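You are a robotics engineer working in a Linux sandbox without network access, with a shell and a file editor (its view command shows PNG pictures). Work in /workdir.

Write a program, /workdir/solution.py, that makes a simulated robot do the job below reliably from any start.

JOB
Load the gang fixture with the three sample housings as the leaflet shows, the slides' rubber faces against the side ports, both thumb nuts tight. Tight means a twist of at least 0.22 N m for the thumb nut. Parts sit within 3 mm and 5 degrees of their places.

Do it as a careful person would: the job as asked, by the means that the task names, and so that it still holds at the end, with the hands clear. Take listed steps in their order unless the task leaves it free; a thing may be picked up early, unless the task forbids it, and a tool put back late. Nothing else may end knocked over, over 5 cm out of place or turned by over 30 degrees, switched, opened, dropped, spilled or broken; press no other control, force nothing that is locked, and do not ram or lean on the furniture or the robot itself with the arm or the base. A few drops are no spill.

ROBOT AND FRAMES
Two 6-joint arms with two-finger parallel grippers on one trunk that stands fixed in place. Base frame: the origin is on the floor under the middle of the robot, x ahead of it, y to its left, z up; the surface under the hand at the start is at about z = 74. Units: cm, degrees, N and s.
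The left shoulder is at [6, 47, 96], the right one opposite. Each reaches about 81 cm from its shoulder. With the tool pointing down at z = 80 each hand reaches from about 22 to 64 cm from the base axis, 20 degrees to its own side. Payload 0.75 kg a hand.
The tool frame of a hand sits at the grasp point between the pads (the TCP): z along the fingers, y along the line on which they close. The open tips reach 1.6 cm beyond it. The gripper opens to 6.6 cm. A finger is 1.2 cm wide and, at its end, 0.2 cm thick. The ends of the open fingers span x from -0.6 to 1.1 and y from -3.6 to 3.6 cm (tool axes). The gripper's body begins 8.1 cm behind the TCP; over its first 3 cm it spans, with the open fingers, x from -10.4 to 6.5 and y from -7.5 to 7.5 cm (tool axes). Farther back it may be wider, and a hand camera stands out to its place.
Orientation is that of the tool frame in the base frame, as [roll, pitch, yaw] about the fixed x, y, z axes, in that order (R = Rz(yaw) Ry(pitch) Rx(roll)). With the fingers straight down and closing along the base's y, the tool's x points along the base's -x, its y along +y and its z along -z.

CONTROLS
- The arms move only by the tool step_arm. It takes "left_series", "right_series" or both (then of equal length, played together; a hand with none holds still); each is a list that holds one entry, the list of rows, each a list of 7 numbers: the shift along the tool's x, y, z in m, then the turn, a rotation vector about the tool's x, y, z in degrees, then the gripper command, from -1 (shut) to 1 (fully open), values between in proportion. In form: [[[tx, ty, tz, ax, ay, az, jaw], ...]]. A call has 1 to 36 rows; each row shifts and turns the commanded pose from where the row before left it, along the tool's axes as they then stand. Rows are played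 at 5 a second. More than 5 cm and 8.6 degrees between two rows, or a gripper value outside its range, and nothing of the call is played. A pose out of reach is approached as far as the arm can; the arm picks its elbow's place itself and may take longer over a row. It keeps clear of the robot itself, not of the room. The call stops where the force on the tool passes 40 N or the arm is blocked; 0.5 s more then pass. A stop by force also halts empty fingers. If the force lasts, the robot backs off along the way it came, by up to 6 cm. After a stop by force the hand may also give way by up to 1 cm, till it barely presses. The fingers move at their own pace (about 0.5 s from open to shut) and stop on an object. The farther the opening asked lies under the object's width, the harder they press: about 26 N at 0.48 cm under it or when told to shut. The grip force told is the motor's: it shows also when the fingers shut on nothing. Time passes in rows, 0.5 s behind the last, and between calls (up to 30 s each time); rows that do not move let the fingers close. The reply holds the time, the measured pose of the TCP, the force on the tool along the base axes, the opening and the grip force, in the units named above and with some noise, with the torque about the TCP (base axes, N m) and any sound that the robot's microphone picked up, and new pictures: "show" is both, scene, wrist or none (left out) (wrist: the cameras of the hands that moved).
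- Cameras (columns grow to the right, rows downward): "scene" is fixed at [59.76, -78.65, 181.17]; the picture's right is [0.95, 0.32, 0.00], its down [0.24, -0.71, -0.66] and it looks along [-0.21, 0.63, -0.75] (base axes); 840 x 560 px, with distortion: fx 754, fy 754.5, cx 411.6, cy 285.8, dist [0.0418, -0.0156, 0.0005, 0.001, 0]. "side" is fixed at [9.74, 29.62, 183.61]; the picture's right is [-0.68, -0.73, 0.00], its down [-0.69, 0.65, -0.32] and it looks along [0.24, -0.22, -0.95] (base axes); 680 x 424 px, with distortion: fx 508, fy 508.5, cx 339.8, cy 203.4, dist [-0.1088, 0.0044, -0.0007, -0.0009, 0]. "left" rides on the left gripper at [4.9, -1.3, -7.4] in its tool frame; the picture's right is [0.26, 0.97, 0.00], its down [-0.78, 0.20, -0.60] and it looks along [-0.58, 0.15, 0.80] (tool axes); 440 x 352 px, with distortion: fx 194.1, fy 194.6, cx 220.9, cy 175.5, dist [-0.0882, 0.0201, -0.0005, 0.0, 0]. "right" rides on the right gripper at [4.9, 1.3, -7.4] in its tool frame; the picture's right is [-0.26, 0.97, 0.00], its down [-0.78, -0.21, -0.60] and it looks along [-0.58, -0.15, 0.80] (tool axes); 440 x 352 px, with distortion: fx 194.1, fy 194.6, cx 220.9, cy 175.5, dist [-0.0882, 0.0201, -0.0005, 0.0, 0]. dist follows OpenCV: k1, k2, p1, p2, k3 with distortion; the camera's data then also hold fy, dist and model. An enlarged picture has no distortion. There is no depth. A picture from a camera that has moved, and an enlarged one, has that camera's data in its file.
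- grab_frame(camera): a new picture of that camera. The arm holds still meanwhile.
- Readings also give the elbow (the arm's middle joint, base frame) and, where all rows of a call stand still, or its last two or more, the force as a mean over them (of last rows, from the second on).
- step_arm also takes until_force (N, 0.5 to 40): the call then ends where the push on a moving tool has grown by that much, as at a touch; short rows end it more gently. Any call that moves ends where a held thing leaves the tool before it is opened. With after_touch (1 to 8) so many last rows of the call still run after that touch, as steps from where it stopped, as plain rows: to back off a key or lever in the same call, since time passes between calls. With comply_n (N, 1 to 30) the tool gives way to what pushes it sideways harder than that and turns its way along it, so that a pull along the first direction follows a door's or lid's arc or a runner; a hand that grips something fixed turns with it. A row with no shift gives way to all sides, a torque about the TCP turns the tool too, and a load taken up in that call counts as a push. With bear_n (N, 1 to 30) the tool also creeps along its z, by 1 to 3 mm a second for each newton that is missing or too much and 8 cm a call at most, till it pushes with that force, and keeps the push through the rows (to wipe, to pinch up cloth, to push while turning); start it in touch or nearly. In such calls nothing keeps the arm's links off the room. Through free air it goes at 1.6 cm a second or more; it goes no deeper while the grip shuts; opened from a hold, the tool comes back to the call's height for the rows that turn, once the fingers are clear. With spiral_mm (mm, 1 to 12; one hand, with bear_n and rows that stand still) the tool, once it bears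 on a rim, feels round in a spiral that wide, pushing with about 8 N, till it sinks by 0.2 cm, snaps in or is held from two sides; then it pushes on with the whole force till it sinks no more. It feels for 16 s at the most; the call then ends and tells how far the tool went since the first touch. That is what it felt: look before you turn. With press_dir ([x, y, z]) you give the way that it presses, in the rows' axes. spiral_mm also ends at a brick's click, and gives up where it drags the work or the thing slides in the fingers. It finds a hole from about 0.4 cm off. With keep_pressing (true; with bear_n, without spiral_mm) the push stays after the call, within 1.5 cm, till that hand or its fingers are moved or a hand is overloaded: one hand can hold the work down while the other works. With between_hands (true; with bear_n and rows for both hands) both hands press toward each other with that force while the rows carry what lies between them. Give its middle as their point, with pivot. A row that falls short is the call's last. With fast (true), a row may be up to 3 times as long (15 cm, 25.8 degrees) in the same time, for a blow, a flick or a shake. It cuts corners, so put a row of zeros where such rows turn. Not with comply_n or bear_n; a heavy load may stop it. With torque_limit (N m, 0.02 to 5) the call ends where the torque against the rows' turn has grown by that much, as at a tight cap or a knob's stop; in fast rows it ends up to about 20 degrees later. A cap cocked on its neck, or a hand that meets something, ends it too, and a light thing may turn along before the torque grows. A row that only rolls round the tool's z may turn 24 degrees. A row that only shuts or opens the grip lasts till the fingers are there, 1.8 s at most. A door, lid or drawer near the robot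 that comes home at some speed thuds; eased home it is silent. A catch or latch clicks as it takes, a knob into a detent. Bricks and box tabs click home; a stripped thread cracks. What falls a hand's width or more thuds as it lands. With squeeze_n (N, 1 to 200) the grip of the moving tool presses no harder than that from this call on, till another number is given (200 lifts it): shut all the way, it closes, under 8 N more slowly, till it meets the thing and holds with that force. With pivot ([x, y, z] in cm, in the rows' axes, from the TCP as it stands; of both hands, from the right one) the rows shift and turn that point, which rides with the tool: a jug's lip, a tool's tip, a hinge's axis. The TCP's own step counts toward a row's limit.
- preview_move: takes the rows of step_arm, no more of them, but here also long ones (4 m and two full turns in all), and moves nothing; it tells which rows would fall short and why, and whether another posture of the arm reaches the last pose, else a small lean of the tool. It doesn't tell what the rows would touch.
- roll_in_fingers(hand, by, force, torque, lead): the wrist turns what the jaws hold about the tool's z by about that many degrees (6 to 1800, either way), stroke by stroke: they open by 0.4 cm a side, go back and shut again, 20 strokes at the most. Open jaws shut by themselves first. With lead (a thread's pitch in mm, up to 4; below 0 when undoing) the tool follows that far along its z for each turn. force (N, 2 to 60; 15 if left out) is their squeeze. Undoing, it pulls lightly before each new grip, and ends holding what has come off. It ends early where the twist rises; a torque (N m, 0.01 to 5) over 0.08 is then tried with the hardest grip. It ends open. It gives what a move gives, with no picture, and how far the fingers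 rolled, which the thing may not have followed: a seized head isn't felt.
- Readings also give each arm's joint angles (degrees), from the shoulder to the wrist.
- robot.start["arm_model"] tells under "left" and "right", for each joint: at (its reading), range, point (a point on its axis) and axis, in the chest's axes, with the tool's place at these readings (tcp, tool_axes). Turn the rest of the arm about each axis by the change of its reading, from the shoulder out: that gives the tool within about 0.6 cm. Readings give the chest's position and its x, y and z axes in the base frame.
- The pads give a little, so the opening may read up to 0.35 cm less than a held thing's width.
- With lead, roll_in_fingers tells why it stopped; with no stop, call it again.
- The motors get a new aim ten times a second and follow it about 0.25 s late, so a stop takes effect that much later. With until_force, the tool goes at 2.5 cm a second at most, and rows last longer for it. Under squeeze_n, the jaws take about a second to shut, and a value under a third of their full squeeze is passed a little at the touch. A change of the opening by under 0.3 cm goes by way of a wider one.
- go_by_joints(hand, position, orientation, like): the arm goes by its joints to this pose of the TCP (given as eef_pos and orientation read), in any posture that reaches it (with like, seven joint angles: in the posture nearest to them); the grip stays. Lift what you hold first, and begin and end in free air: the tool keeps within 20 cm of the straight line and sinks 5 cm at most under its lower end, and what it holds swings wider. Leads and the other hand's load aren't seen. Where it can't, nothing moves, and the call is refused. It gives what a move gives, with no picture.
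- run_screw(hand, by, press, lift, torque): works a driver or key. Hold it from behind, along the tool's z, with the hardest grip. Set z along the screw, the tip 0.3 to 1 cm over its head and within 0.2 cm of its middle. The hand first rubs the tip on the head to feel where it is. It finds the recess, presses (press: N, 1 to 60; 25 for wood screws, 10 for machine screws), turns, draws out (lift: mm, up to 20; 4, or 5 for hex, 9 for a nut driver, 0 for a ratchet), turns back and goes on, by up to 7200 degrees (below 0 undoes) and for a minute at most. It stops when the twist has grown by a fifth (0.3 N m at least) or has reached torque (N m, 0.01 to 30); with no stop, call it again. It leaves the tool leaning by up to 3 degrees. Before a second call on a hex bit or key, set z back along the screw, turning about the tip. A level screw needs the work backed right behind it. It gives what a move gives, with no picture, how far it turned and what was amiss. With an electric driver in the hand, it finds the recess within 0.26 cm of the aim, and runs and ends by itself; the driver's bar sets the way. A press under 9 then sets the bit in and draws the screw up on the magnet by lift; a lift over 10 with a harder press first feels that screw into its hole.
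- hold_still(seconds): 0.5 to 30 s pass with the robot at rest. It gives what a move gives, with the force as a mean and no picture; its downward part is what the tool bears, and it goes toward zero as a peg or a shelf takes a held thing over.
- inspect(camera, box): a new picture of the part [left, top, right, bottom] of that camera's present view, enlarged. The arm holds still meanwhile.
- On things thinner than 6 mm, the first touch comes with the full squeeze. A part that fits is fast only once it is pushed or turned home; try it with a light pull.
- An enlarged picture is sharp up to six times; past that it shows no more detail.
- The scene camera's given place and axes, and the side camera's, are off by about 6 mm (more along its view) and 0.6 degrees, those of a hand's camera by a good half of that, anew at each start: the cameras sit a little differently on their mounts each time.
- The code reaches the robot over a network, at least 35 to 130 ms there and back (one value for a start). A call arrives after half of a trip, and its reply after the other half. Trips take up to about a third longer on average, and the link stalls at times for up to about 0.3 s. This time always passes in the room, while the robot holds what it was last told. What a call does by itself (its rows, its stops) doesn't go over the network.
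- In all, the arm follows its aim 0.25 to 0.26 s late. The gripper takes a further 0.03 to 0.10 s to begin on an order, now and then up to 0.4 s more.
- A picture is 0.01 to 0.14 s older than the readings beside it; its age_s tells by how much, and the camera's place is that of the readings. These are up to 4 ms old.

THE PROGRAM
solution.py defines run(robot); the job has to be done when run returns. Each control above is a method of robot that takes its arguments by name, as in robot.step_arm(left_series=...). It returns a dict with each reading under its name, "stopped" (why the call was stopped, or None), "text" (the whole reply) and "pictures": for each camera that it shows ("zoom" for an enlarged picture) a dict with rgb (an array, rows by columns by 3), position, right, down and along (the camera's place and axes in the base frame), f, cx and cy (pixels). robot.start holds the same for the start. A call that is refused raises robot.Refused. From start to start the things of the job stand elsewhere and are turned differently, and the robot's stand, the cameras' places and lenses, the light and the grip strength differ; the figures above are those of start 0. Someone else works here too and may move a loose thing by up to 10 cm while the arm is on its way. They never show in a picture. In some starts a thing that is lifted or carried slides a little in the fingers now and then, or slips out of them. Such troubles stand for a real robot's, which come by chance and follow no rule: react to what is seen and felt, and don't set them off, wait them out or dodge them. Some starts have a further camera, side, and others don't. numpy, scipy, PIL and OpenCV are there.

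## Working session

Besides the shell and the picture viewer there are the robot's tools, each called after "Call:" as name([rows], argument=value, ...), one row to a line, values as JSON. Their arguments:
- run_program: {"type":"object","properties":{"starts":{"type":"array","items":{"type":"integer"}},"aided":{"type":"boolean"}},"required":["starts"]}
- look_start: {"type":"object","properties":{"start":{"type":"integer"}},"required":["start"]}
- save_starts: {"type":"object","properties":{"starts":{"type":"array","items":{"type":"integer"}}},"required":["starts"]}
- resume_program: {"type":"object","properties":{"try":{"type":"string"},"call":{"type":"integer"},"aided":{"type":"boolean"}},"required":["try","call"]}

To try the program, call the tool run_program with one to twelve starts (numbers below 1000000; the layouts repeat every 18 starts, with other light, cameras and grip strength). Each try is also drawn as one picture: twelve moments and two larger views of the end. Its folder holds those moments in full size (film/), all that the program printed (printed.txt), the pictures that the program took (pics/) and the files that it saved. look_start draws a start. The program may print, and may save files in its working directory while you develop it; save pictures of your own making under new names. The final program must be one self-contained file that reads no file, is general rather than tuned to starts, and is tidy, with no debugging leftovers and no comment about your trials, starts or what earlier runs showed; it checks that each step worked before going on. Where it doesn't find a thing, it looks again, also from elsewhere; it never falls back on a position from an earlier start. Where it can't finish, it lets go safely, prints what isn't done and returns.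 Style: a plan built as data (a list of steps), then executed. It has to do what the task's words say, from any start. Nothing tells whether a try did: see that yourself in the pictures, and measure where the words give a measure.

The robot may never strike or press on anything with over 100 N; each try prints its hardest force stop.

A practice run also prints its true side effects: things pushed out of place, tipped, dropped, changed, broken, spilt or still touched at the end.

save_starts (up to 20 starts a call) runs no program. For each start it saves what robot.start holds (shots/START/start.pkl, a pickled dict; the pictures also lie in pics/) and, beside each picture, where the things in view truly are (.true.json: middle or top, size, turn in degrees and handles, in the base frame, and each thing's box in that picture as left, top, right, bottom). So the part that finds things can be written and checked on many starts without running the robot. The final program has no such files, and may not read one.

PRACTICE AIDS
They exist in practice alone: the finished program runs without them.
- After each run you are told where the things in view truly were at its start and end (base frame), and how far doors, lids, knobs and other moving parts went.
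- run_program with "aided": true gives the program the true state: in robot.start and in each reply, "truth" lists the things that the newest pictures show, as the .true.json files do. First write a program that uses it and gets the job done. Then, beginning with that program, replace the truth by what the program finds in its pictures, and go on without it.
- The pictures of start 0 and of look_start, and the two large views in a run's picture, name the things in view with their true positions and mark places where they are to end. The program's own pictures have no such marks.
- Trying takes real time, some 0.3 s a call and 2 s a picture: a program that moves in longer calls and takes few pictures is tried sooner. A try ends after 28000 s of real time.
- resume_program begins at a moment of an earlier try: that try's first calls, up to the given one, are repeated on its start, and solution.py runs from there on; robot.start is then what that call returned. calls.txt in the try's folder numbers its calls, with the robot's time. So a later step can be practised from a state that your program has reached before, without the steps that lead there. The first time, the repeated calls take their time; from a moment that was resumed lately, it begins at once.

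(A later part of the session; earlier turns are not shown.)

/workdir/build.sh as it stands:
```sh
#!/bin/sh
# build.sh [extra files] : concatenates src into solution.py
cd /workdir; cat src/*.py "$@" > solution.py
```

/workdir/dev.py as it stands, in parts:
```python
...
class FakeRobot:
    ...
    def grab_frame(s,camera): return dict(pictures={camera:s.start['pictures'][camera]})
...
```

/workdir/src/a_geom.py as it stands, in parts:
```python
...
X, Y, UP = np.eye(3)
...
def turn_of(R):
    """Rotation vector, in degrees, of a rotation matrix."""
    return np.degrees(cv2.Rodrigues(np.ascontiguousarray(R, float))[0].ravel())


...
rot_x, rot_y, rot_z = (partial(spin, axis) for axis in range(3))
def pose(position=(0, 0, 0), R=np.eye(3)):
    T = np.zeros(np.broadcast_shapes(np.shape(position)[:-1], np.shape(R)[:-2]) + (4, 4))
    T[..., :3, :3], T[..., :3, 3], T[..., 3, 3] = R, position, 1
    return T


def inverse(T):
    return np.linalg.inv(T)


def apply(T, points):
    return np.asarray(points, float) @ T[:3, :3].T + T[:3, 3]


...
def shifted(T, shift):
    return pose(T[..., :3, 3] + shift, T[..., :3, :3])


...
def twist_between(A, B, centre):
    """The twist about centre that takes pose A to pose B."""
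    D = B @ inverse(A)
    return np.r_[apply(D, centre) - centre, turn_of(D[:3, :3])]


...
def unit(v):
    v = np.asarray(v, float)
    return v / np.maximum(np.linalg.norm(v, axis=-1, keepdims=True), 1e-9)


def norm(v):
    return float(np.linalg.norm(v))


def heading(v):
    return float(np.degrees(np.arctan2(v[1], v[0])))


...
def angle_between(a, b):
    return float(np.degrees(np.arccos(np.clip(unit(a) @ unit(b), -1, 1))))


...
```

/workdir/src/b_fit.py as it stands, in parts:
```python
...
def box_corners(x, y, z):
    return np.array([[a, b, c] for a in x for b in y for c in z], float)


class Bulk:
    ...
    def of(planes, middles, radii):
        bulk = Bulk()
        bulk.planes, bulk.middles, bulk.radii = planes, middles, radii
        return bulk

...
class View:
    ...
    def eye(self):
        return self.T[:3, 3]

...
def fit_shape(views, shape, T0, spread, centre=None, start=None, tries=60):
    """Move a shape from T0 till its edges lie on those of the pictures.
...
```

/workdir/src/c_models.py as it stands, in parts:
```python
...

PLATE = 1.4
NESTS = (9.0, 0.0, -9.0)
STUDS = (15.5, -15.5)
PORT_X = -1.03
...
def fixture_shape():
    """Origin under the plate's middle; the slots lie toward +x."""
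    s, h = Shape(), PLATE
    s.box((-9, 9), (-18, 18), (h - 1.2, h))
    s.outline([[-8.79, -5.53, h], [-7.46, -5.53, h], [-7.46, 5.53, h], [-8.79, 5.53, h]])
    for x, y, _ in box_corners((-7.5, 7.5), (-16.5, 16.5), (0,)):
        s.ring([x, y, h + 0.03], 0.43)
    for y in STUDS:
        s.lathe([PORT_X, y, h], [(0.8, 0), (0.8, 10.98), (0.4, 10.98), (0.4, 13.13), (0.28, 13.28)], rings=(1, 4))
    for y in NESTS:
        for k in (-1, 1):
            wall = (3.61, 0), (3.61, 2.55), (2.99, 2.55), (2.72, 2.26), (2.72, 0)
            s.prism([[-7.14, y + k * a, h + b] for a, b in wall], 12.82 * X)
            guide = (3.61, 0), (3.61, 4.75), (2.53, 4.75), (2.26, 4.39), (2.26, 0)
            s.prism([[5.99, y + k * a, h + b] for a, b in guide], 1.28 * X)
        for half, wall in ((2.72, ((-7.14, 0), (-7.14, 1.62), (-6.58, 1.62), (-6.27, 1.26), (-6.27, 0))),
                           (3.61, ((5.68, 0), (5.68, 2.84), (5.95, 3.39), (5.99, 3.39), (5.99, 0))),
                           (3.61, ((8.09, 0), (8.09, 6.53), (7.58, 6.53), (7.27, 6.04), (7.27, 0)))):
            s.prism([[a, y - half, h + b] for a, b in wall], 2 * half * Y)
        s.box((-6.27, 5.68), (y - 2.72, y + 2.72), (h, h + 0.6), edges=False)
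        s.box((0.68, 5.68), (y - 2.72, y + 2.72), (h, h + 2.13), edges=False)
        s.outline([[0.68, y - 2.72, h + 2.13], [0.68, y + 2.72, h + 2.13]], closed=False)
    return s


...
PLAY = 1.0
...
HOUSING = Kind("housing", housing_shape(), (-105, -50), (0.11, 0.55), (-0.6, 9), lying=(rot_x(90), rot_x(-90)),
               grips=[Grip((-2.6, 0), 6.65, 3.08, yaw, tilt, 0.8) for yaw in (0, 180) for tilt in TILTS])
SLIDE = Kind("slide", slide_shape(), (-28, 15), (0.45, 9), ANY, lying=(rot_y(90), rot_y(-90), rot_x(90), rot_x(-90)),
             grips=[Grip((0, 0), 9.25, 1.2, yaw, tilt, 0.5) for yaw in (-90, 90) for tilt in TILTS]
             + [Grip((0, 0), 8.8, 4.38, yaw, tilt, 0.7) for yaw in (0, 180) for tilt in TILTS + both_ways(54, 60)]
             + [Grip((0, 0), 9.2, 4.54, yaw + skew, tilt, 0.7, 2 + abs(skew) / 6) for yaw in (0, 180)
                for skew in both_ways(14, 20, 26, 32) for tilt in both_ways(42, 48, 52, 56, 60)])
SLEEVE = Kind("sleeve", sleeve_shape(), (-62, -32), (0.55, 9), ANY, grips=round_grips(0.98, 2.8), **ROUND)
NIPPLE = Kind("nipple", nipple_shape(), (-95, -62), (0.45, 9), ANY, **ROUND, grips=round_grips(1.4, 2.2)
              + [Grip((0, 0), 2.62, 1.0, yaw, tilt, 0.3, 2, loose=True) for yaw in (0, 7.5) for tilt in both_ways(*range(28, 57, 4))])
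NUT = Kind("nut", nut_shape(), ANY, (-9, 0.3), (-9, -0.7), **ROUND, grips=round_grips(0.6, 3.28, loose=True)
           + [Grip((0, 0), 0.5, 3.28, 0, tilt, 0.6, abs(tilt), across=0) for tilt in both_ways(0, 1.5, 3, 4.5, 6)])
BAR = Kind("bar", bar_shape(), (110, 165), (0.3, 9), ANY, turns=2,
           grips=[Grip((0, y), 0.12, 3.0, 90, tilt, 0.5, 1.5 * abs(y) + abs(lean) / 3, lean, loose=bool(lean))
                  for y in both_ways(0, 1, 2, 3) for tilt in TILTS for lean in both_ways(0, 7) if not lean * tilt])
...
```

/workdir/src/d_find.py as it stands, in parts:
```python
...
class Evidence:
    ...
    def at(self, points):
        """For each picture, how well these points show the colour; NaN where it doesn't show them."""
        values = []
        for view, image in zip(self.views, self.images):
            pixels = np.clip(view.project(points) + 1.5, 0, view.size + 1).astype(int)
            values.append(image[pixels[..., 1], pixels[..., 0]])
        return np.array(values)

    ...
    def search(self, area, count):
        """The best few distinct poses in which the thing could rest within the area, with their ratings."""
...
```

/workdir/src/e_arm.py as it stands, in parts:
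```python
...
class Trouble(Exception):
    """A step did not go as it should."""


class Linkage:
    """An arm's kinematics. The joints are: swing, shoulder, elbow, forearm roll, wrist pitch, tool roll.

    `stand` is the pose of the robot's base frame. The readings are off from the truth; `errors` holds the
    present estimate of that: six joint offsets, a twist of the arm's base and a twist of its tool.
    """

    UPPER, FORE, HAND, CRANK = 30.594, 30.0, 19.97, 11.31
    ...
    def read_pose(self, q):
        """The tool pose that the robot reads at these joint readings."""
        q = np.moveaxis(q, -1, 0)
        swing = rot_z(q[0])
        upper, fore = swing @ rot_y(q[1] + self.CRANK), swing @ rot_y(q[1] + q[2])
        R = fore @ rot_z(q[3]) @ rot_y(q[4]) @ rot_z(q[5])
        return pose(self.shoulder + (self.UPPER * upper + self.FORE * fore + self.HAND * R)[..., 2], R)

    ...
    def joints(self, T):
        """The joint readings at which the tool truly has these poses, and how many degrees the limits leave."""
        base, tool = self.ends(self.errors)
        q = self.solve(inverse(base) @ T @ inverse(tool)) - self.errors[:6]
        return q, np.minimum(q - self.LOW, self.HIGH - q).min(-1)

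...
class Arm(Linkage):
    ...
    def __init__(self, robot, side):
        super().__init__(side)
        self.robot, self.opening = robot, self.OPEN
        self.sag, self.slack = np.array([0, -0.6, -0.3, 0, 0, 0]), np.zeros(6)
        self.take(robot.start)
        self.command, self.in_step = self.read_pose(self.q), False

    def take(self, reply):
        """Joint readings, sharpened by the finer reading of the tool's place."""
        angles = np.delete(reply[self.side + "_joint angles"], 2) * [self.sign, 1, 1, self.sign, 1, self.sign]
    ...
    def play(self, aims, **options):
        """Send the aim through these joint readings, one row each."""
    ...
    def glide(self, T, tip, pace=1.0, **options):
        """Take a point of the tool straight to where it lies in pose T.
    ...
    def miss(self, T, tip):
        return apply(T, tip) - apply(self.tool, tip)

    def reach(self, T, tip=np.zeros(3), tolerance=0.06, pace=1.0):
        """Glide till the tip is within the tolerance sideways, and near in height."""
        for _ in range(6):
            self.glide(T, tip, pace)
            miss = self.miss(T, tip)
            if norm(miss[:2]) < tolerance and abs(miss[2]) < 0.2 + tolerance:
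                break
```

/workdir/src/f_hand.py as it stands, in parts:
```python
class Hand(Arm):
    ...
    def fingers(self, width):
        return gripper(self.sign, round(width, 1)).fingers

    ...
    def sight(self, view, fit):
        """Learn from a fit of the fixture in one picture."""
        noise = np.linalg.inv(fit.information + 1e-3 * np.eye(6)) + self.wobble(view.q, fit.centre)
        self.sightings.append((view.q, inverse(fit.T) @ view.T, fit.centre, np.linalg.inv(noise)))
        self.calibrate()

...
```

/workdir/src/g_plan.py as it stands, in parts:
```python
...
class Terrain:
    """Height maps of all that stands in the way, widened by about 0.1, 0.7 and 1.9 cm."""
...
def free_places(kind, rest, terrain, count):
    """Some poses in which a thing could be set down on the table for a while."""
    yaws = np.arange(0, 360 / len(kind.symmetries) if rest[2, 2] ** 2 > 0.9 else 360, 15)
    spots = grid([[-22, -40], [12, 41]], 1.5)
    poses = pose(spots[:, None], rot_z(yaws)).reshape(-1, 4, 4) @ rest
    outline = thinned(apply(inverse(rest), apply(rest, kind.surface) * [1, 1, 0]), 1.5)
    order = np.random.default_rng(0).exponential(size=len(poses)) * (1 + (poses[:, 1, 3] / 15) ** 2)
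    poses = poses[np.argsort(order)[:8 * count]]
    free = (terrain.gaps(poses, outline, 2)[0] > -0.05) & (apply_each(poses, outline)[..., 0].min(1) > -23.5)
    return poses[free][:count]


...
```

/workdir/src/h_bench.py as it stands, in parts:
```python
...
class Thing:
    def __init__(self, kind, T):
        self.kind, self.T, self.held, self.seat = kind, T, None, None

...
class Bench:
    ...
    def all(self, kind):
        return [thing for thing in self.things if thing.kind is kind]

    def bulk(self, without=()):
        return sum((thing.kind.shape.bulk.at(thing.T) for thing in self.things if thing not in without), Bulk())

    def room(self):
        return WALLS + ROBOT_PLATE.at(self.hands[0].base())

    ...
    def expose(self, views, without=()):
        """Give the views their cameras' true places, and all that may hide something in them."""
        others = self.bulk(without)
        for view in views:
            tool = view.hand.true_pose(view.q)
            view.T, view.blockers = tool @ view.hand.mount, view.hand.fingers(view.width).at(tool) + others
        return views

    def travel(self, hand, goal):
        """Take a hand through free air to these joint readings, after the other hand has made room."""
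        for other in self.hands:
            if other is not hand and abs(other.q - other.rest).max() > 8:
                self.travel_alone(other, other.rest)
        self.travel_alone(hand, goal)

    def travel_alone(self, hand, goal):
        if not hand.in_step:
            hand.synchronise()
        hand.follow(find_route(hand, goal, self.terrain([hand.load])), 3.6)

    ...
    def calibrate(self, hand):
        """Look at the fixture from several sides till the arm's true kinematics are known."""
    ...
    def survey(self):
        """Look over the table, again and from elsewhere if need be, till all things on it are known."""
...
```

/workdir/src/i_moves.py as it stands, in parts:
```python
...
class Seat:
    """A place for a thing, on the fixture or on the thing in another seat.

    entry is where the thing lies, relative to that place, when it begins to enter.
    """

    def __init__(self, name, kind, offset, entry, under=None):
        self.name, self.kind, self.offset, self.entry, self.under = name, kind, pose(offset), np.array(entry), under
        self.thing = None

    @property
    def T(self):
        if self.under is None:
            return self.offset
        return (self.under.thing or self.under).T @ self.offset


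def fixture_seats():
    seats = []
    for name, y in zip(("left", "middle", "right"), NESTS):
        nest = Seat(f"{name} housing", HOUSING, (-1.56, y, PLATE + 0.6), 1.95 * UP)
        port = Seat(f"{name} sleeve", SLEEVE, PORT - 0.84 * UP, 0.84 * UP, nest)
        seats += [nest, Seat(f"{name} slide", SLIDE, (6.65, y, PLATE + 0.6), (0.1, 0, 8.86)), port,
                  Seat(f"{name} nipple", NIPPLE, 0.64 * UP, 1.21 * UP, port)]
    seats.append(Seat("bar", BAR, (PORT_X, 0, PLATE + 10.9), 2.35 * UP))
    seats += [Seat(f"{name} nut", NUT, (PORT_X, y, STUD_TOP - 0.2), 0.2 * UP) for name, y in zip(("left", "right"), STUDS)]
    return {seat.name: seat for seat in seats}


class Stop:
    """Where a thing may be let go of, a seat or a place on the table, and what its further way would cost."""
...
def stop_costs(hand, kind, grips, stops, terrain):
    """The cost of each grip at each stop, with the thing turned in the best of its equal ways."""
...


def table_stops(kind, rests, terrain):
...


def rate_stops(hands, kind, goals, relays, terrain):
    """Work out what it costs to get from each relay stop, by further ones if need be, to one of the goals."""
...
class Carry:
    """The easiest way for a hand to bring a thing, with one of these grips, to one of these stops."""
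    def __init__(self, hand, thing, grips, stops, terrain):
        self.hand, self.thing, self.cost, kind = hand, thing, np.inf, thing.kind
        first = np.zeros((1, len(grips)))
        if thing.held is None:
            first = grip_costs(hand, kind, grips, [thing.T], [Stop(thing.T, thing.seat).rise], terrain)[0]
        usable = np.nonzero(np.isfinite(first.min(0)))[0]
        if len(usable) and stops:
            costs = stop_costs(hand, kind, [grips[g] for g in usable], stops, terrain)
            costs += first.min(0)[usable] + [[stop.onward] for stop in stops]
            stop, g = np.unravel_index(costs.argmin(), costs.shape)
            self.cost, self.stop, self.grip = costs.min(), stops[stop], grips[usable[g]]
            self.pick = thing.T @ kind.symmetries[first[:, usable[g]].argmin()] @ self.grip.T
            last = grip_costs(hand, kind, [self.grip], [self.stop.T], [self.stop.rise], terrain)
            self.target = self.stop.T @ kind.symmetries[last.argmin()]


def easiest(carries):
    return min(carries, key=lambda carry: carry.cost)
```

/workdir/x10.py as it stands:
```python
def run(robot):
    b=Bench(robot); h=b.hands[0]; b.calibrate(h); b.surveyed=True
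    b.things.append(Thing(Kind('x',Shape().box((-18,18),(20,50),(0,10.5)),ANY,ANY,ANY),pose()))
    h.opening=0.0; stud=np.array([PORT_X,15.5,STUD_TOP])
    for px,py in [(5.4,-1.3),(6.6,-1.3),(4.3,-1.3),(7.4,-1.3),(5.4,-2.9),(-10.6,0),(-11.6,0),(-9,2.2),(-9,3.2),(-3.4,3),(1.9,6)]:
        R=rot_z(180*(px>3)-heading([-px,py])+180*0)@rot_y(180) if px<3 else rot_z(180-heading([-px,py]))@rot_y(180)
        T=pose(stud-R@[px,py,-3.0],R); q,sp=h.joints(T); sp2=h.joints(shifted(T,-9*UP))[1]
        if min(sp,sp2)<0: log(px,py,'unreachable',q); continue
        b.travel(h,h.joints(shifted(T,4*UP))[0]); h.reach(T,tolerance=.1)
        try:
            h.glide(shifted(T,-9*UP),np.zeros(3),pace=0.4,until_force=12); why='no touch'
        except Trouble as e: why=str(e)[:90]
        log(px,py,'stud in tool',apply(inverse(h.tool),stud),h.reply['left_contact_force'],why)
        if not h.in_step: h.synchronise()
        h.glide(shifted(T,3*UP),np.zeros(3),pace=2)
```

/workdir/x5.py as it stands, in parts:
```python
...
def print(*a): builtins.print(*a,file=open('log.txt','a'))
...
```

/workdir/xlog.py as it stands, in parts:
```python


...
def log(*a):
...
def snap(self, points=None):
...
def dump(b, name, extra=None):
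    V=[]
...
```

```bash
cd /workdir && python3 - <<'E'
import re
p='src/e_arm.py'; s=open(p).read()
old=s[s.index("    def reach(self, T, tip=np.zeros(3)"):]
new='''    def sink(self, T, tip, **options):
        """Glide down to a pose, and go on where the joints stop short of it."""
        for _ in range(3):
            self.glide(T, tip, 0.7, **options)
            if self.miss(T, tip)[2] > -0.17:
                break

    def relax(self):
        """Take back the aim, so that the hand no longer presses on anything."""
        self.slack = np.zeros(6)
        self.play([(self.aim + self.q + self.sag) / 2, self.q + self.sag])

    def set_opening(self, width):
        self.opening = width
        self.play([self.aim])
'''
s=s.replace(old,new)
s=s.replace('''                self.command, self.in_step = self.read_pose(self.q), False
                raise Trouble(f"the {self.side} arm was stopped: {self.reply['stopped']}")
        self.aim = aims[-1]
''','''                self.lose_step()
                raise Trouble(f"the {self.side} arm was stopped: {self.reply['stopped']}")
        self.aim = aims[-1]

    def lose_step(self):
        """Note that the robot has changed its aim by itself, to about where the arm is."""
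        self.aim, self.slack = self.q + self.sag, np.zeros(6)
        self.command, self.in_step = self.read_pose(self.aim), False
''')
s=s.replace('''        self.command, self.in_step = self.read_pose(self.q), False

    def take''','''        self.lose_step()

    def take''')
open(p,'w').write(s)

p='src/i_moves.py'; s=open(p).read()
s=s.replace('''    entry is where the thing lies, relative to that place, when it begins to enter.
    """

    def __init__(self, name, kind, offset, entry, under=None):
        self.name, self.kind, self.offset, self.entry, self.under = name, kind, pose(offset), np.array(entry), under
        self.thing = None
''','''    entry is where the thing lies, relative to that place, when it begins to enter;
    marks are the points of the thing that have to be in line then.
    """

    def __init__(self, name, kind, offset, entry, under=None, marks=((0, 0, 0),)):
        self.name, self.kind, self.offset, self.entry, self.under = name, kind, pose(offset), np.array(entry), under
        self.marks, self.thing = np.array(marks, float), None
''')
s=s.replace('''(-1.56, y, PLATE + 0.6), 1.95 * UP)''','''(-1.56, y, PLATE + 0.6), 1.95 * UP, marks=(-4 * X, 6 * X))''')
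s=s.replace('''(PORT_X, 0, PLATE + 10.9), 2.35 * UP))''','''(PORT_X, 0, PLATE + 10.9), 2.35 * UP, marks=np.outer(STUDS, Y)))''')
s=s.replace('''            self.cost, self.stop, self.grip = costs.min(), stops[stop], grips[usable[g]]
''','''            self.cost, self.stop, self.grip = costs.min(), stops[stop], grips[usable[g]]
''')
open(p,'w').write(s)
E
cat > src/j_skills.py <<'E'


# ---------------------------------------------------------------- picking up and putting down

def above(hand, T, height):
    """A tool pose above T, drawn in toward the shoulder where the arm doesn't reach that."""
    inward = unit((apply(hand.base(), hand.shoulder) - T[:3, 3]) * (X + Y))
    poses = shifted(T, height * UP + np.outer(np.arange(0, 6, 0.3), inward))
    return poses[np.minimum(hand.joints(poses)[1], 0.5).argmax()]


def displacement(kind, A, B):
    """How far, in cm and degrees, a thing in pose B lies from pose A."""
    turns = [norm(turn_of(R.T @ B[:3, :3])) for R in (A @ kind.symmetries)[:, :3, :3]]
    angle = angle_between(A[:3, 2], B[:3, 2]) if len(turns) > 2 else min(turns)
    return norm(apply(A, kind.shape.middle) - apply(B, kind.shape.middle)), angle


class Handler(Bench):
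    """Picks things up and puts them down, by sight."""

    def look(self, hand, thing, spread, focus=None):
        """Fit a thing in a new picture, enlarged on the thing or on the focus; None if it doesn't show there."""
        points = apply(thing.T, thing.kind.shape.corners) if focus is None else focus
        view = hand.snap((points[:, None] + box_corners(*[(-0.5, 0.5)] * 3)).reshape(-1, 3))
        if hand.load:
            hand.load.T = hand.tool @ hand.load.held
        centre = (points.min(0) + points.max(0)) / 2
        if thing is hand.load:
            axes = np.kron(np.eye(2), hand.tool[:3, :3])
            centre, spread = apply(hand.tool, thing.grip.pad), axes * np.square(spread) @ axes.T
        fit = fit_shape(self.expose([view], [thing]), thing.kind.shape, thing.T, spread, centre)
        log("      look", view.number, thing.kind.name, twist_between(thing.T, fit.T, centre), fit.share, fit.count)
        view.fitted = thing.kind.name, thing.T, fit.T
        return fit.T if fit.share > 0.45 and fit.count > 25 else None

    def hover(self, hand, T, height):
        self.travel(hand, hand.joints(above(hand, T, height))[0])

    def rise(self, hand, T, clear):
        """Go straight up from T till clear, and some way on."""
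        hand.glide(shifted(T, clear * UP), np.zeros(3), 1.2)
        hand.glide(above(hand, T, clear + 2.5), np.zeros(3), 2.0)

    def line_up(self, hand, T, marks, tolerance):
        """Bring these points of the tool to where they lie in pose T. Sticky joints follow best on the way down."""
        tip = marks.mean(0)
        for _ in range(5):
            hand.glide(above(hand, T, 1.0), tip, 1.2)
            hand.sink(T, tip)
            misses = hand.miss(T, marks)
            log("      line up", misses.ravel())
            if np.linalg.norm(misses[:, :2], axis=1).max() < tolerance:
                break

    def pick(self, carry):
        """Grip a thing and lift it."""
        hand, thing, grip = carry.hand, carry.thing, carry.grip
        grasp, top = inverse(thing.T) @ carry.pick, apply(thing.T, thing.kind.shape.corners)[:, 2].max()
        hand.opening = grip.width + PLAY
        self.hover(hand, carry.pick, max(4.5, top + 3 - carry.pick[2, 3]))
        seen = self.look(hand, thing, [0.35, 0.35, 0.15, 0.5, 0.5, 3])
        if seen is None:
            raise Lost(thing, hand, "is not where it was")
        if len(thing.kind.symmetries) > 2:
            seen = seen @ pose(R=rot_z(-heading((inverse(thing.T) @ seen)[:, 0])))
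        thing.T, tool = seen, seen @ grasp
        self.line_up(hand, tool, grip.pad[None], 0.22)
        hand.set_opening(0.0)
        log("      width", hand.width, grip.width, hand.miss(tool, grip.pad))
        if abs(hand.width - grip.width + 0.1) > 0.4:
            hand.set_opening(grip.width + PLAY)
            self.rise(hand, tool, 2.0)
            raise Lost(thing, hand, "was missed")
        clear = Stop(thing.T, thing.seat).rise
        if thing.seat:
            thing.seat.thing = thing.seat = None
        hand.load, thing.grip = thing, grip
        thing.held = shifted(inverse(grasp), hand.miss(tool, grip.pad) @ hand.tool[:3, :3] * [1, 0, 1])
        self.rise(hand, tool, clear)

    def check_hold(self, hand):
        """See how the thing lies in the fingers."""
        thing = hand.load
        if hand.width < thing.grip.width - 0.6:
            raise Lost(thing, hand, "has left the fingers")
        for doubt in (1, 3):
            thing.T = hand.tool @ thing.held
            seen = self.look(hand, thing, doubt * np.array([0.25, 0.08, 0.25, 1.0, 2.5, 1.5]))
            if seen is not None:
                if len(thing.kind.symmetries) > 2:
                    seen = seen @ pose(R=rot_z(-heading((inverse(thing.T) @ seen)[:, 0])))
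                thing.T, thing.held = seen, inverse(hand.tool) @ seen
                return
        raise Trouble(f"the {thing.kind.name} is not seen in the fingers")

    def seat_error(self, hand, seat):
        """The pose, in the frame that this hand reckons with, of the true frame near a seat."""
        base = seat.under.thing if seat.under else self.things[0]
        entry = apply(seat.T, seat.marks) + seat.entry * (seat.kind is not SLIDE)
        size = 3.0 if seat.under or seat.kind is NUT else 9.0
        focus = (entry[:, None] + box_corners(*[(-size, size)] * 2, (-size / 2, 0))).reshape(-1, 3)
        seen = self.look(hand, base, [0.2, 0.2, 0.12, 0.3, 0.3, 0.3 + bool(seat.under)], focus)
        if seen is None:
            raise Trouble(f"the seat of the {seat.name} is not seen")
        return seen @ inverse(base.T)

    def insert(self, hand, seat, target):
        """Lower the thing in the hand into its seat at this pose; says whether it went in."""
        thing = hand.load
        tool, marks = target @ inverse(thing.held), apply(thing.held, seat.marks)
        tip = marks.mean(0)
        self.line_up(hand, shifted(tool, seat.entry + 0.45 * UP), marks, 0.1 + 0.05 * (len(marks) > 1))
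        for height in [*np.arange(seat.entry[2] - 1.2, 0.3, -1.6), -0.8]:
            aside = seat.entry * (X + Y) * (height > 6)
            hand.glide(shifted(tool, aside + height * UP), tip, 0.6, free=False)
            short = -hand.miss(tool, tip)[2] - max(height, 0)
            log("      insert", height, hand.miss(tool, tip), hand.reply[hand.side + "_contact_force"])
            if short > (0.8 if height > 0 else 0.35):
                hand.relax()
                self.rise(hand, tool, seat.entry[2] + 0.7)
                return False
        return True

    def let_go(self, hand):
        thing = hand.load
        hand.relax()
        hand.set_opening(thing.grip.width + PLAY)
        thing.T, thing.held, hand.load = hand.tool @ thing.held, None, None

    def put(self, carry):
        """Put the thing in the hand down at its stop, and see that it is there."""
        hand, thing, seat, error = carry.hand, carry.thing, carry.stop.seat, pose()
        for _ in range(4):
            self.hover(hand, carry.target @ inverse(thing.held), carry.stop.rise + 2.8)
            self.check_hold(hand)
            if seat is None:
                tool = carry.target @ inverse(thing.held)
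                self.line_up(hand, shifted(tool, 0.5 * UP), thing.held[None, :3, 3], 0.5)
                hand.glide(shifted(tool, -0.5 * UP), thing.held[:3, 3], 0.4, free=False)
                log("      set down", hand.miss(tool, thing.held[:3, 3]))
                break
            error = self.seat_error(hand, seat)
            if self.insert(hand, seat, error @ carry.target):
                break
        else:
            raise Trouble(f"the {seat.name} does not go in")
        if seat and seat.kind is NUT:
            return
        self.let_go(hand)
        top = apply(thing.T, thing.kind.shape.corners)[:, 2].max()
        self.rise(hand, hand.tool, max(2.0, top + 0.5 - hand.tool[2, 3]))
        thing.T, thing.seat = error @ carry.target, seat
        seen = self.look(hand, thing, [0.3, 0.3, 0.3, 2, 2, 2])
        if seen is None:
            raise Lost(thing, hand, "is not where it was put")
        thing.T = inverse(error) @ seen
        off, angle = displacement(thing.kind, carry.target, thing.T)
        log("      put off", off, angle)
        if seat and off < 0.3 and angle < 5:
            thing.T, seat.thing = seat.T, thing
        elif not seat:
            thing.T = shifted(carry.target, (thing.middle - apply(carry.target, thing.kind.shape.middle)) * (X + Y))
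E
python3 - <<'E'
p='/workdir/src/e_arm.py'; s=open(p).read()
s=s.replace('''    """A step did not go as it should."""
''','''    """A step did not go as it should."""


class Lost(Trouble):
    """A thing is not where a hand expected it."""

    def __init__(self, thing, hand, why):
        super().__init__(f"a {thing.kind.name} {why}")
        self.thing, self.hand = thing, hand
''')
open(p,'w').write(s)
p='/workdir/src/h_bench.py'; s=open(p).read()
s=s.replace("self.kind, self.T, self.held, self.seat = kind, T, None, None","self.kind, self.T, self.held, self.grip, self.seat = kind, T, None, None, None")
open(p,'w').write(s)
E
cat > src/k_job.py <<'E'


# ---------------------------------------------------------------- the job

ORDER = [HOUSING, SLIDE, SLEEVE, NIPPLE, BAR, NUT]


class Loader(Handler):
    """Does the steps of the job."""

    def __init__(self, robot):
        super().__init__(robot)
        self.robot, self.seats = robot, fixture_seats()

    def plan_carry(self, things, goal):
        """The first carry on the easiest way of one of these things to the goal."""
        kind, terrains, stops = goal.kind, {thing: self.terrain([thing]) for thing in things}, [Stop(goal.T, goal)]
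        carry = easiest(Carry(hand, thing, kind.grips, stops, terrains[thing]) for thing in things for hand in self.hands)
        if carry.cost > 9:
            terrain = terrains[things[0]] if len(things) == 1 else self.terrain()
            spare = [Stop(seat.T, seat) for seat in self.seats.values()
                     if seat.kind is kind is not NUT and seat is not goal and not seat.thing]
            rests = kind.rests[:1 + any(thing.T[2, 2] < 0.9 for thing in things)]
            stops = rate_stops(self.hands, kind, stops, spare + table_stops(kind, rests, terrain), terrain)
            carry = easiest(Carry(hand, thing, kind.grips, stops, terrains[thing]) for thing in things for hand in self.hands)
        if not np.isfinite(carry.cost):
            raise Trouble(f"no way to bring a {kind.name} to its seat")
        return carry

    def move(self, carry):
        log("   carry", carry.hand.side, carry.thing.kind.name, carry.thing.T[:3, 3], "to", carry.stop.seat and carry.stop.seat.name, carry.target[:3, 3],
            "tilt", round(angle_between(carry.pick[:3, 2], -UP)), "w", carry.grip.width, "cost", float(carry.cost), "t", carry.hand.reply["t"])
        self.pick(carry)
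        self.put(carry)

    def fetch(self, kind):
        """Set out, within easy reach, those things of a kind that the loaded fixture would be in the way of."""
        before = ORDER[:ORDER.index(kind)]
        loaded = sum((seat.kind.shape.bulk.at(seat.T) for seat in self.seats.values() if seat.kind in before), self.room())
        for thing in self.all(kind):
            later = Terrain(self.bulk([thing] + [other for other in self.things if other.kind in before]) + loaded)
            if min(stop_costs(hand, kind, kind.grips, [Stop(thing.T)], later).min() for hand in self.hands) > (2.2 if kind is BAR else 5):
                now, goals = self.terrain([thing]), [Stop(seat.T, seat) for seat in self.seats.values() if seat.kind is kind]
                stops = rate_stops(self.hands, kind, goals, table_stops(kind, kind.rests[:1 + (thing.T[2, 2] < 0.9)], now), later)
                carry = easiest(Carry(hand, thing, kind.grips, stops[len(goals):], now) for hand in self.hands)
                if np.isfinite(carry.cost):
                    self.move(carry)

    def load(self, name):
        """Bring a thing to the seat of that name."""
        seat = self.seats[name]
        things = [thing for thing in self.all(seat.kind) if not (thing.seat and thing.seat.thing)]
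        for _ in range(6):
            if seat.thing:
                return
            carry = self.plan_carry(things, seat)
            things = [carry.thing]
            self.move(carry)
            if seat.kind is NUT and carry.stop.seat:
                self.tighten(carry)
        raise Trouble(f"the {name} is not in its seat")

    def tighten(self, carry):
        hand, thing, seat = carry.hand, carry.thing, carry.stop.seat
        for _ in range(5):
            hand.take(self.robot.roll_in_fingers(hand=hand.side, by=1800, torque=0.3, lead=1.25))
            log("      roll", hand.tool[:3, 3], hand.reply["text"])
            hand.lose_step()
            if hand.reply["stopped"]:
                break
        hand.opening = thing.grip.width + PLAY
        thing.T, thing.held, hand.load, thing.seat, seat.thing = hand.tool @ thing.held, None, None, seat, thing
        self.rise(hand, hand.tool, 2.0)

    def park(self):
        for hand in self.hands:
            self.travel_alone(hand, hand.rest)


PLAN = [
    ("fetch", BAR), ("fetch", SLEEVE), ("fetch", NIPPLE),
    *[("load", f"{place} housing") for place in ("right", "middle", "left")],
    *[("load", f"{place} slide") for place in ("middle", "left", "right")],
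    *[("load", f"{place} sleeve") for place in ("left", "middle", "right")],
    *[("load", f"{place} nipple") for place in ("left", "middle", "right")],
    ("load", "bar"), ("load", "right nut"), ("load", "left nut"),
    ("park",),
]
E
cat > x11.py <<'E'
import os, re, glob, traceback
KINDS={k.name:k for k in list(globals().values()) if isinstance(k,Kind)}
TRUE_NAMES={'sample housing':'housing','blanking slide':'slide','clamp bar':'bar','sealing sleeve':'sleeve','test nipple':'nipple','thumb nut':'nut'}
def save_state(b,name,step):
    H={h.side:{k:getattr(h,k) for k in('stand','errors','doubt','mount','nominal','sightings','table_colour','sag','slack','aim','command','in_step','opening')} for h in b.hands}
    pickle.dump(dict(hands=H,step=step,views=[],extra=None,t=b.hands[0].reply['t'],things=[(t.kind.name,t.T,t.seat and t.seat.name) for t in b.things]),open(name,'wb'))
def load_state(b,path,keys=None):
    S=pickle.load(open(path,'rb'))
    for h in b.hands: h.__dict__.update({k:v for k,v in S['hands'][h.side].items() if k!='q'})
    b.things=[Thing(KINDS[n],T) for n,T,_ in S['things']]; b.surveyed=True
    for t,(n,T,seat) in zip(b.things,S['things']):
        if seat: t.seat=b.seats[seat]; t.seat.thing=t
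    return S.get('step',0)
def true_near(b,thing):
    tr=b.robot.grab_frame(camera='scene').get('truth')
    if not tr: return
    F=[x for x in tr if 'fixture' in x['name']]
    if F: b.true_origin=np.r_[F[0]['centre'][:2],74]
    O=getattr(b,'true_origin',-b.hands[0].base()[:3,3])
    L=[x for x in tr if TRUE_NAMES.get(x['name'])==thing.kind.name]
    if L:
        x=min(L,key=lambda x:norm(x['centre']-O-thing.middle))
        log('      TRUTH',thing.kind.name,'centre',np.array(x['centre'])-O,'believed',thing.middle,'foot',round(x['foot_top_z'][0]-74,2),'yaw',x['yaw'],'tilt',x['tilt'])
_move=Loader.move
def move(self,carry):
    try: _move(self,carry)
    finally: true_near(self,carry.thing)
Loader.move=move
_dump=dump
def run(robot):
    start=int(re.search(r'start(\d+)',os.getcwd()).group(1)) if 'start' in os.getcwd() else None
    log(os.getcwd())
    b=Loader(robot); first=0
    try:
        old=sorted(glob.glob(f'/workdir/runs/*_start{start}/surveyed.pkl'))+sorted(glob.glob(f'/workdir/runs/017_start{start}/state.pkl'))
        if RESUME: first=load_state(b,RESUME)
        elif old: load_state(b,old[0])
        else:
            for hand in b.hands: b.calibrate(hand)
            b.survey(); save_state(b,'surveyed.pkl',0)
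        for k,(step,*a) in enumerate(PLAN):
            if k<first or k>=LAST: continue
            log('STEP',k,step,*[getattr(x,'name',x) for x in a],'t',max(h.reply['t'] for h in b.hands),'cpu',time.process_time())
            save_state(b,f'step{k}.pkl',k)
            getattr(b,step)(*a)
    except Exception:
        log(traceback.format_exc()); print(traceback.format_exc()[-300:])
    finally:
        for t in b.things: t.seat=None
        _dump(b,'state.pkl')
RESUME=None; LAST=99
E
sed -i '/^def run(robot):/,$d' xlog.py; tail -3 xlog.py; ./build.sh xlog.py x11.py && python3 -c "import solution"; rm -f log.txt; head -3 runs/017_start0/log.txt
```

```text
        d={k:x for k,x in v.__dict__.items() if k not in('hand','blockers','blurred')}; d['side']=v.hand.side; V.append(d)
    H={h.side:{k:getattr(h,k) for k in('stand','errors','doubt','mount','nominal','sightings','table_colour','q')} for h in b.hands}
    pickle.dump(dict(views=V,hands=H,extra=extra,things=[(t.kind.name,t.T,t.seat) for t in b.things]),open(name,'wb'))
left calibration view [-29.66  24.24  58.7  -33.25  85.93 -97.41] 0.75 843
left calibration view [-74.86  31.83  52.94  38.77 107.8   39.66] 0.75 919
left calibration view [ 10.75  36.37  63.44 -18.72 107.86  84.23] 0.64 456
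```

Call:
run_program(starts=[0,12], aided=true)

```text
start 0: the program ran to its end; ended at 194 s after 163 calls; force stops 0; side effects: none; picture: runs/020_start0/film.png
truly, at the start (base frame, cm): sample housing middle [49.6, 31.9, 79.2], turned 170.0 degrees; blanking slide middle [35.0, -14.3, 79.9], turned -89.0 degrees; sealing sleeve middle [27.8, -2.7, 74.9], turned -15.0 degrees; test nipple middle [34.6, -29.0, 75.8], turned -110.0 degrees; sample housing middle [48.3, 44.1, 79.2], turned -173.0 degrees; blanking slide middle [39.8, -14.2, 79.9], turned -89.0 degrees; sealing sleeve middle [28.8, -10.3, 74.9], turned -6.0 degrees; test nipple middle [64.6, -12.3, 75.8], turned 161.0 degrees; sample housing middle [45.9, 54.2, 79.2], turned 1.0 degrees; blanking slide middle [44.6, -14.2, 79.9], turned -89.0 degrees; sealing sleeve middle [52.1, -15.1, 74.9], turned 171.0 degrees; test nipple middle [35.5, -21.6, 75.8], turned 15.0 degrees; clamp bar middle [33.5, 10.1, 74.6], turned -92.0 degrees; thumb nut middle [33.9, 34.8, 74.9], turned -1.0 degrees; thumb nut middle [33.9, 45.8, 74.9], turned 168.0 degrees; slide holder middle [39.9, -14.2, 75.5], turned -89.0 degrees
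truly, at the end (base frame, cm): sample housing middle [49.6, 31.9, 79.2], turned 170.0 degrees; blanking slide middle [35.0, -14.3, 79.9], turned -89.0 degrees; sealing sleeve middle [27.8, -2.7, 74.9], turned -15.0 degrees; test nipple middle [34.6, -29.0, 75.8], turned -110.0 degrees; sample housing middle [45.6, 1.9, 81.4], turned -180.0 degrees; blanking slide middle [39.8, -14.2, 79.9], turned -89.0 degrees; sealing sleeve middle [28.8, -10.3, 74.9], turned -6.0 degrees; test nipple middle [64.6, -12.3, 75.8], turned 161.0 degrees; sample housing middle [45.9, 54.2, 79.2], turned 1.0 degrees; blanking slide middle [44.6, -14.2, 79.9], turned -89.0 degrees; sealing sleeve middle [52.1, -15.1, 74.9], turned 171.0 degrees; test nipple middle [35.5, -21.6, 75.8], turned 15.0 degrees; clamp bar middle [28.1, 17.3, 74.6], turned 90.0 degrees; thumb nut middle [33.9, 34.8, 74.9], turned -1.0 degrees; thumb nut middle [33.9, 45.8, 74.9], turned 168.0 degrees; slide holder middle [39.9, -14.2, 75.5], turned -89.0 degrees
truly, parts that move: brown mailer left wall top turns from 90 (shut) to 0 (open) degrees: 0 at the start, 0 to 0 on the way, 0 at the end
Traceback (most recent call last):
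  File "solution.py", line 1680, in run
    getattr(b,step)(*a)
    ~~~~~~~~~~~~~~~^^^^
  File "solution.py", line 1590, in load
    raise Trouble(f"the {name} is not in its seat")
<run_path>.Trouble: the right housing is not in its seat

start 12: the program ran to its end; ended at 238 s after 195 calls; force stops 0; side effects: none; picture: runs/020_start12/film.png
truly, at the start (base frame, cm): sample housing middle [50.0, 30.0, 79.2], turned -178.0 degrees; blanking slide middle [37.2, -19.8, 79.9], turned -83.0 degrees; sealing sleeve middle [54.2, -17.4, 74.9], turned 50.0 degrees; test nipple middle [28.6, -34.4, 75.8], turned 22.0 degrees; sample housing middle [51.5, 39.2, 79.2], turned 178.0 degrees; blanking slide middle [42.0, -19.3, 79.9], turned -83.0 degrees; sealing sleeve middle [62.8, -21.9, 74.9], turned -89.0 degrees; test nipple middle [27.6, -28.3, 75.8], turned -143.0 degrees; sample housing middle [46.7, 49.3, 79.2], turned -6.0 degrees; blanking slide middle [46.7, -18.7, 79.9], turned -83.0 degrees; sealing sleeve middle [30.2, -13.1, 74.9], turned -151.0 degrees; test nipple middle [33.9, -34.4, 75.8], turned 116.0 degrees; clamp bar middle [24.4, 14.6, 74.6], turned -73.0 degrees; thumb nut middle [37.2, 33.7, 74.9], turned 116.0 degrees; thumb nut middle [27.2, 37.0, 74.9], turned -108.0 degrees; slide holder middle [42.0, -19.2, 75.5], turned -83.0 degrees
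truly, at the end (base frame, cm): sample housing middle [40.6, 5.9, 81.4], turned 180.0 degrees; blanking slide middle [37.2, -19.8, 79.9], turned -83.0 degrees; sealing sleeve middle [54.2, -17.4, 74.9], turned 50.0 degrees; test nipple middle [28.6, -34.4, 75.8], turned 22.0 degrees; sample housing middle [40.5, -2.9, 81.4], turned -180.0 degrees; blanking slide middle [42.0, -19.3, 79.9], turned -83.0 degrees; sealing sleeve middle [62.8, -21.9, 74.9], turned -89.0 degrees; test nipple middle [27.6, -28.3, 75.8], turned -143.0 degrees; sample housing middle [46.7, 49.3, 79.2], turned -6.0 degrees; blanking slide middle [46.7, -18.7, 79.9], turned -83.0 degrees; sealing sleeve middle [30.2, -13.1, 74.9], turned -151.0 degrees; test nipple middle [33.9, -34.4, 75.8], turned 116.0 degrees; clamp bar middle [29.0, 24.5, 74.6], turned -105.0 degrees; thumb nut middle [37.2, 33.7, 74.9], turned 116.0 degrees; thumb nut middle [27.2, 37.0, 74.9], turned -108.0 degrees; slide holder middle [42.0, -19.2, 75.5], turned -83.0 degrees
Traceback (most recent call last):
  File "solution.py", line 1680, in run
    getattr(b,step)(*a)
    ~~~~~~~~~~~~~~~^^^^
  File "solution.py", line 1590, in load
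    raise Trouble(f"the {name} is not in its seat")
<run_path>.Trouble: the middle housing is not in its seat
```

```bash
cd /workdir && cut -c1-170 runs/020_start0/log.txt | head -70; cut -c1-170 runs/020_start12/log.txt | head -60
```

```text
/workdir/runs/020_start0
STEP 0 fetch bar t 0.0 cpu 1.64
   carry left bar [-13.53  -0.84   0.  ] to None [-19.    6.5   0. ] tilt 0 w 3.0 cost 6.4 t 0.0
      look 0 bar [ 0.01 -0.08 -0.06 -0.19  0.16  0.06] 1.0 336
      line up [-0.02 -0.19 -0.05]
      width 2.99 3.0 [-0.09 -0.15 -0.04]
      look 1 bar [-0.02 -0.12  0.07 -0.   -0.26 -0.52] 1.0 263
      line up [-0.02  0.   -0.07]
      set down [-0.08  0.04  0.  ]
      look 2 bar [ 0.03 -0.08 -0.08  0.11 -0.28  0.41] 1.0 333
      put off 0.11 0.51
      TRUTH bar centre [-18.87   6.43   0.57] believed [-18.97   6.42   0.6 ] foot 0.0 yaw 90.0 tilt 0
STEP 1 fetch sleeve t 34.6 cpu 4.18
STEP 2 fetch nipple t 34.6 cpu 4.7
STEP 3 load right housing t 34.6 cpu 5.5
   carry left housing [ 1.26 33.13  0.  ] to right housing [-1.56 -9.    2.  ] tilt 8 w 3.08 cost 0.42 t 34.6
      look 3 housing [ 0.02 -0.01  0.13 -0.48  0.31  0.23] 0.66 373
      line up [-0.11 -0.04 -0.04]
      width 3.15 3.08 [-0.06 -0.04 -0.  ]
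      look 4 housing [-0.07  0.   -0.01 -0.01 -0.01  0.02] 0.67 307
      look 5 fixture [ 0.04  0.03  0.07  0.03 -0.01  0.04] 0.88 919
      line up [-0.04 -0.21 -0.09 -0.04 -0.19 -0.05]
      line up [ 0.08 -0.   -0.1   0.08  0.08 -0.12]
      insert 0.75 [ 0.09  0.05 -0.96] [0.0, 0.9, 1.3]
      insert -0.8 [-0.1   0.16 -0.33] [0.2, -0.8, 11.9]
      look 6 housing [-0.04 -0.04  0.35 -1.76  0.59  0.  ] 0.68 389
      put off 0.36 1.86
      TRUTH housing centre [-1.37 -8.77  7.37] believed [-1.58 -9.04  7.5 ] foot 2.2 yaw 180.0 tilt 0
   carry left housing [-1.65 -9.2   2.35] to right housing [-1.56 -9.    2.  ] tilt 8 w 3.08 cost 0.55 t 67.2
      look 7 housing [ 0.04  0.02  0.09 -0.1   0.12  0.15] 0.69 393
      line up [ 0.03  0.01 -0.08]
      width 3.15 3.08 [-0.03  0.02  0.02]
      look 8 housing [ 0.16 -0.01 -0.16  0.56 -0.51  0.18] 0.72 309
      look 9 fixture [ 0.04  0.06  0.05  0.02 -0.06 -0.01] 0.88 1004
      line up [-0.04  0.07 -0.16 -0.04  0.04 -0.15]
      insert 0.75 [ 0.03  0.07 -0.62] [2.0, -3.2, 1.4]
      insert -0.8 [-0.15  0.25 -0.27] [1.9, -0.9, 14.0]
      look 10 housing [ 0.14 -0.24  0.22 -1.77  0.25  0.21] 0.71 405
      put off 0.35 1.8
      TRUTH housing centre [-1.37 -8.97  7.37] believed [-1.4  -9.24  7.37] foot 2.2 yaw 180.0 tilt 0
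   carry left housing [-1.45 -9.4   2.23] to right housing [-1.56 -9.    2.  ] tilt 8 w 3.08 cost 0.56 t 90.8
      look 11 housing [ 0.03  0.07  0.04  0.01 -0.07  0.04] 0.72 415
      line up [-0.08 -0.04 -0.04]
      width 3.17 3.08 [-0.1  -0.08 -0.02]
      look 12 housing [ 0.01  0.01  0.05  0.23  0.37 -0.01] 0.71 328
      look 13 fixture [0.02 0.04 0.07 0.04 0.   0.03] 0.89 992
      line up [ 0.05 -0.01  0.06  0.05  0.01  0.07]
      insert 0.75 [ 0.02  0.04 -0.79] [1.2, -0.9, 2.4]
      insert -0.8 [-0.19  0.18 -0.25] [0.6, -1.1, 12.6]
      look 14 housing [ 0.01 -0.2   0.34 -1.67  0.75  0.32] 0.72 422
      put off 0.4 1.86
      TRUTH housing centre [-1.37 -8.97  7.37] believed [-1.53 -9.2   7.49] foot 2.2 yaw 180.0 tilt 0
   carry left housing [-1.62 -9.35  2.34] to right housing [-1.56 -9.    2.  ] tilt 7 w 3.08 cost 0.55 t 113.0
      look 15 housing [ 0.04  0.01  0.08 -0.16  0.04  0.03] 0.69 394
      line up [0.02 0.02 0.05]
      width 3.16 3.08 [-0.01  0.01  0.05]
      look 16 housing [ 0.12 -0.02 -0.12  1.18 -0.57  0.29] 0.71 309
      look 17 fixture [ 0.04  0.05  0.06  0.01 -0.05  0.  ] 0.91 1061
      line up [ 0.   -0.05 -0.03  0.   -0.08 -0.01]
      insert 0.75 [-0.02  0.08 -0.89] [0.7, -2.6, 2.1]
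      insert -0.8 [-0.17  0.18 -0.27] [0.3, -1.8, 14.1]
      look 18 housing [-0.03 -0.2   0.38 -1.91  0.81 -0.01] 0.64 363
      put off 0.43 2.07
      TRUTH housing centre [-1.37 -8.97  7.37] believed [-1.57 -9.2   7.53] foot 2.2 yaw 180.0 tilt 0
   carry left housing [-1.66 -9.37  2.38] to right housing [-1.56 -9.    2.  ] tilt 7 w 3.08 cost 0.55 t 135.2
      look 19 housing [ 0.06  0.06  0.04  0.06  0.05 -0.02] 0.69 388
      line up [-0.04  0.02 -0.06]
      width 3.12 3.08 [-0.04  0.01 -0.01]
      look 20 housing [ 0.1  -0.01 -0.15  0.82 -0.34 -0.11] 0.7 306
      look 21 fixture [ 0.03  0.06  0.07  0.06 -0.02  0.02] 0.88 982
/workdir/runs/020_start12
STEP 0 fetch bar t 0.0 cpu 1.63
   carry left bar [-17.66   8.64   0.  ] to None [-13.   18.5   0. ] tilt 7 w 3.0 cost 10.67 t 0.0
      look 0 bar [ 0.01 -0.1  -0.11 -0.38 -0.12  0.06] 1.0 239
      line up [ 0.01  0.07 -0.05]
      width 3.05 3.0 [-0.03  0.05 -0.05]
      look 1 bar [ 0.01 -0.06 -0.19 -0.44  0.25  0.03] 0.94 247
      line up [ 0.02 -0.06  0.08]
      set down [0.02 0.   0.08]
      look 2 bar [-0.04  0.   -0.17 -0.58 -0.06  0.09] 0.99 239
      put off 0.17 0.59
      TRUTH bar centre [-12.41  18.18   0.57] believed [-13.04  18.5    0.6 ] foot 0.0 yaw -105.0 tilt 0
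STEP 1 fetch sleeve t 27.9 cpu 3.53
STEP 2 fetch nipple t 27.9 cpu 4.16
STEP 3 load right housing t 27.9 cpu 4.92
   carry left housing [ 9.44 33.26  0.  ] to right housing [-1.56 -9.    2.  ] tilt 8 w 3.08 cost 0.48 t 27.9
      look 3 housing [-0.05  0.   -0.01 -0.65  0.25  0.29] 0.63 348
      line up [-0.02  0.04  0.01]
      width 3.12 3.08 [-0.01  0.03  0.04]
      look 4 housing [ 0.02  0.01 -0.16 -0.27  3.84  0.01] 0.57 239
      look 5 fixture [ 0.01  0.02  0.03 -0.19 -0.05 -0.28] 0.86 822
      line up [ 0.06  0.02 -0.11  0.06  0.04 -0.05]
      insert 0.75 [-0.09  0.1  -0.88] [0.7, 0.0, 1.4]
      insert -0.8 [-0.08  0.21 -0.34] [-0.9, -1.4, 14.1]
      look 6 housing [-0.01 -0.26  0.47 -2.24  0.92  0.5 ] 0.68 397
      put off 0.53 2.47
      TRUTH housing centre [-0.81 -9.42  7.37] believed [-1.55 -9.26  7.62] foot 2.2 yaw 180.0 tilt 0
   carry right housing [-1.65 -9.47  2.47] to right housing [-1.56 -9.    2.  ] tilt 7 w 3.08 cost 0.45 t 5.7
      look 7 housing [-0.16  0.1   0.05  0.24 -0.   -0.45] 0.6 309
      line up [-0.05 -0.02  0.03]
      width 3.14 3.08 [-0.06 -0.02  0.09]
      look 8 housing [ 0.31 -0.02 -0.24  2.74 -0.36 -0.21] 0.66 281
      look 9 fixture [-0.03  0.02  0.01  0.01 -0.02  0.04] 0.82 793
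      line up [-0.03  0.02 -0.03 -0.03  0.06  0.02]
      insert 0.75 [ 0.02 -0.1  -0.78] [2.1, 0.8, 1.3]
      insert -0.8 [-0.15 -0.2  -0.29] [-0.3, 0.4, 14.0]
      look 10 housing [ 0.06  0.14  0.25  0.99  0.46 -0.2 ] 0.68 367
      put off 0.29 1.11
      TRUTH housing centre [-0.91 -9.22  7.37] believed [-1.54 -9.    7.15] foot 2.2 yaw -180.0 tilt 0
STEP 4 load middle housing t 86.0 cpu 7.9
   carry left housing [ 7.93 24.12  0.  ] to middle housing [-1.56  0.    2.  ] tilt 0 w 3.08 cost 0.18 t 61.3
      look 11 housing [-0.   -0.04  0.01 -0.32  0.42  0.23] 0.65 306
      line up [0.06 0.21 0.03]
      width 3.13 3.08 [0.06 0.18 0.04]
      look 12 housing [ 0.02 -0.    0.01 -0.43 -0.    0.79] 0.74 258
      look 13 fixture [-0.02  0.07  0.05 -0.67  0.17 -0.16] 0.78 593
      line up [ 0.22 -0.05 -0.09  0.22 -0.01 -0.04]
      line up [ 0.12 -0.12 -0.2   0.12 -0.07 -0.2 ]
      line up [-0.03 -0.1  -0.07 -0.03 -0.09 -0.06]
      insert 0.75 [-0.04  0.04 -0.77] [0.5, -0.1, 1.7]
      insert -0.8 [-0.08  0.07 -0.25] [-0.9, -0.2, 15.6]
      look 14 housing [-0.04 -0.08  0.38 -1.59  0.89  0.49] 0.65 305
      put off 0.39 1.88
      TRUTH housing centre [-0.81 -0.22  7.37] believed [-1.58 -0.08  7.53] foot 2.2 yaw 180.0 tilt 0
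   carry left housing [-1.68 -0.23  2.38] to middle housing [-1.56  0.    2.  ] tilt 2 w 3.08 cost 0.29 t 121.6
      look 15 housing [-0.01  0.14  0.04 -0.51  0.21 -0.24] 0.67 323
      line up [ 0.   -0.05  0.06]
      width 3.13 3.08 [-0.02 -0.04  0.11]
      look 16 housing [ 0.05 -0.01 -0.14  0.74 -0.72  0.09] 0.75 266
      look 17 fixture [-0.03  0.01 -0.01 -0.34  0.1  -0.16] 0.79 630
```

```bash
cd /workdir && python3 - <<'E'
p='src/c_models.py'; s=open(p).read()
s=s.replace("PLATE = 1.4\n","PLATE, FLOOR = 1.4, 2.2\n").replace("(h, h + 0.6), edges=False)","(h, FLOOR), edges=False)")
open(p,'w').write(s)
p='src/i_moves.py'; s=open(p).read()
s=s.replace("(-1.56, y, PLATE + 0.6), 1.95 * UP","(-1.5, y, FLOOR), 1.75 * UP").replace("(6.65, y, PLATE + 0.6)","(6.65, y, FLOOR)").replace("(PORT_X, 0, PLATE + 10.9), 2.35 * UP","(PORT_X, 0, PLATE + 11.03), 2.25 * UP")
open(p,'w').write(s)
p='src/j_skills.py'; s=open(p).read()
s=s.replace("[0.3, 0.3, 0.3, 2, 2, 2]","[0.3, 0.3, 0.25, 1, 1, 1.5]")
open(p,'w').write(s)
E
./build.sh xlog.py x11.py
```

```text
(no output)
```

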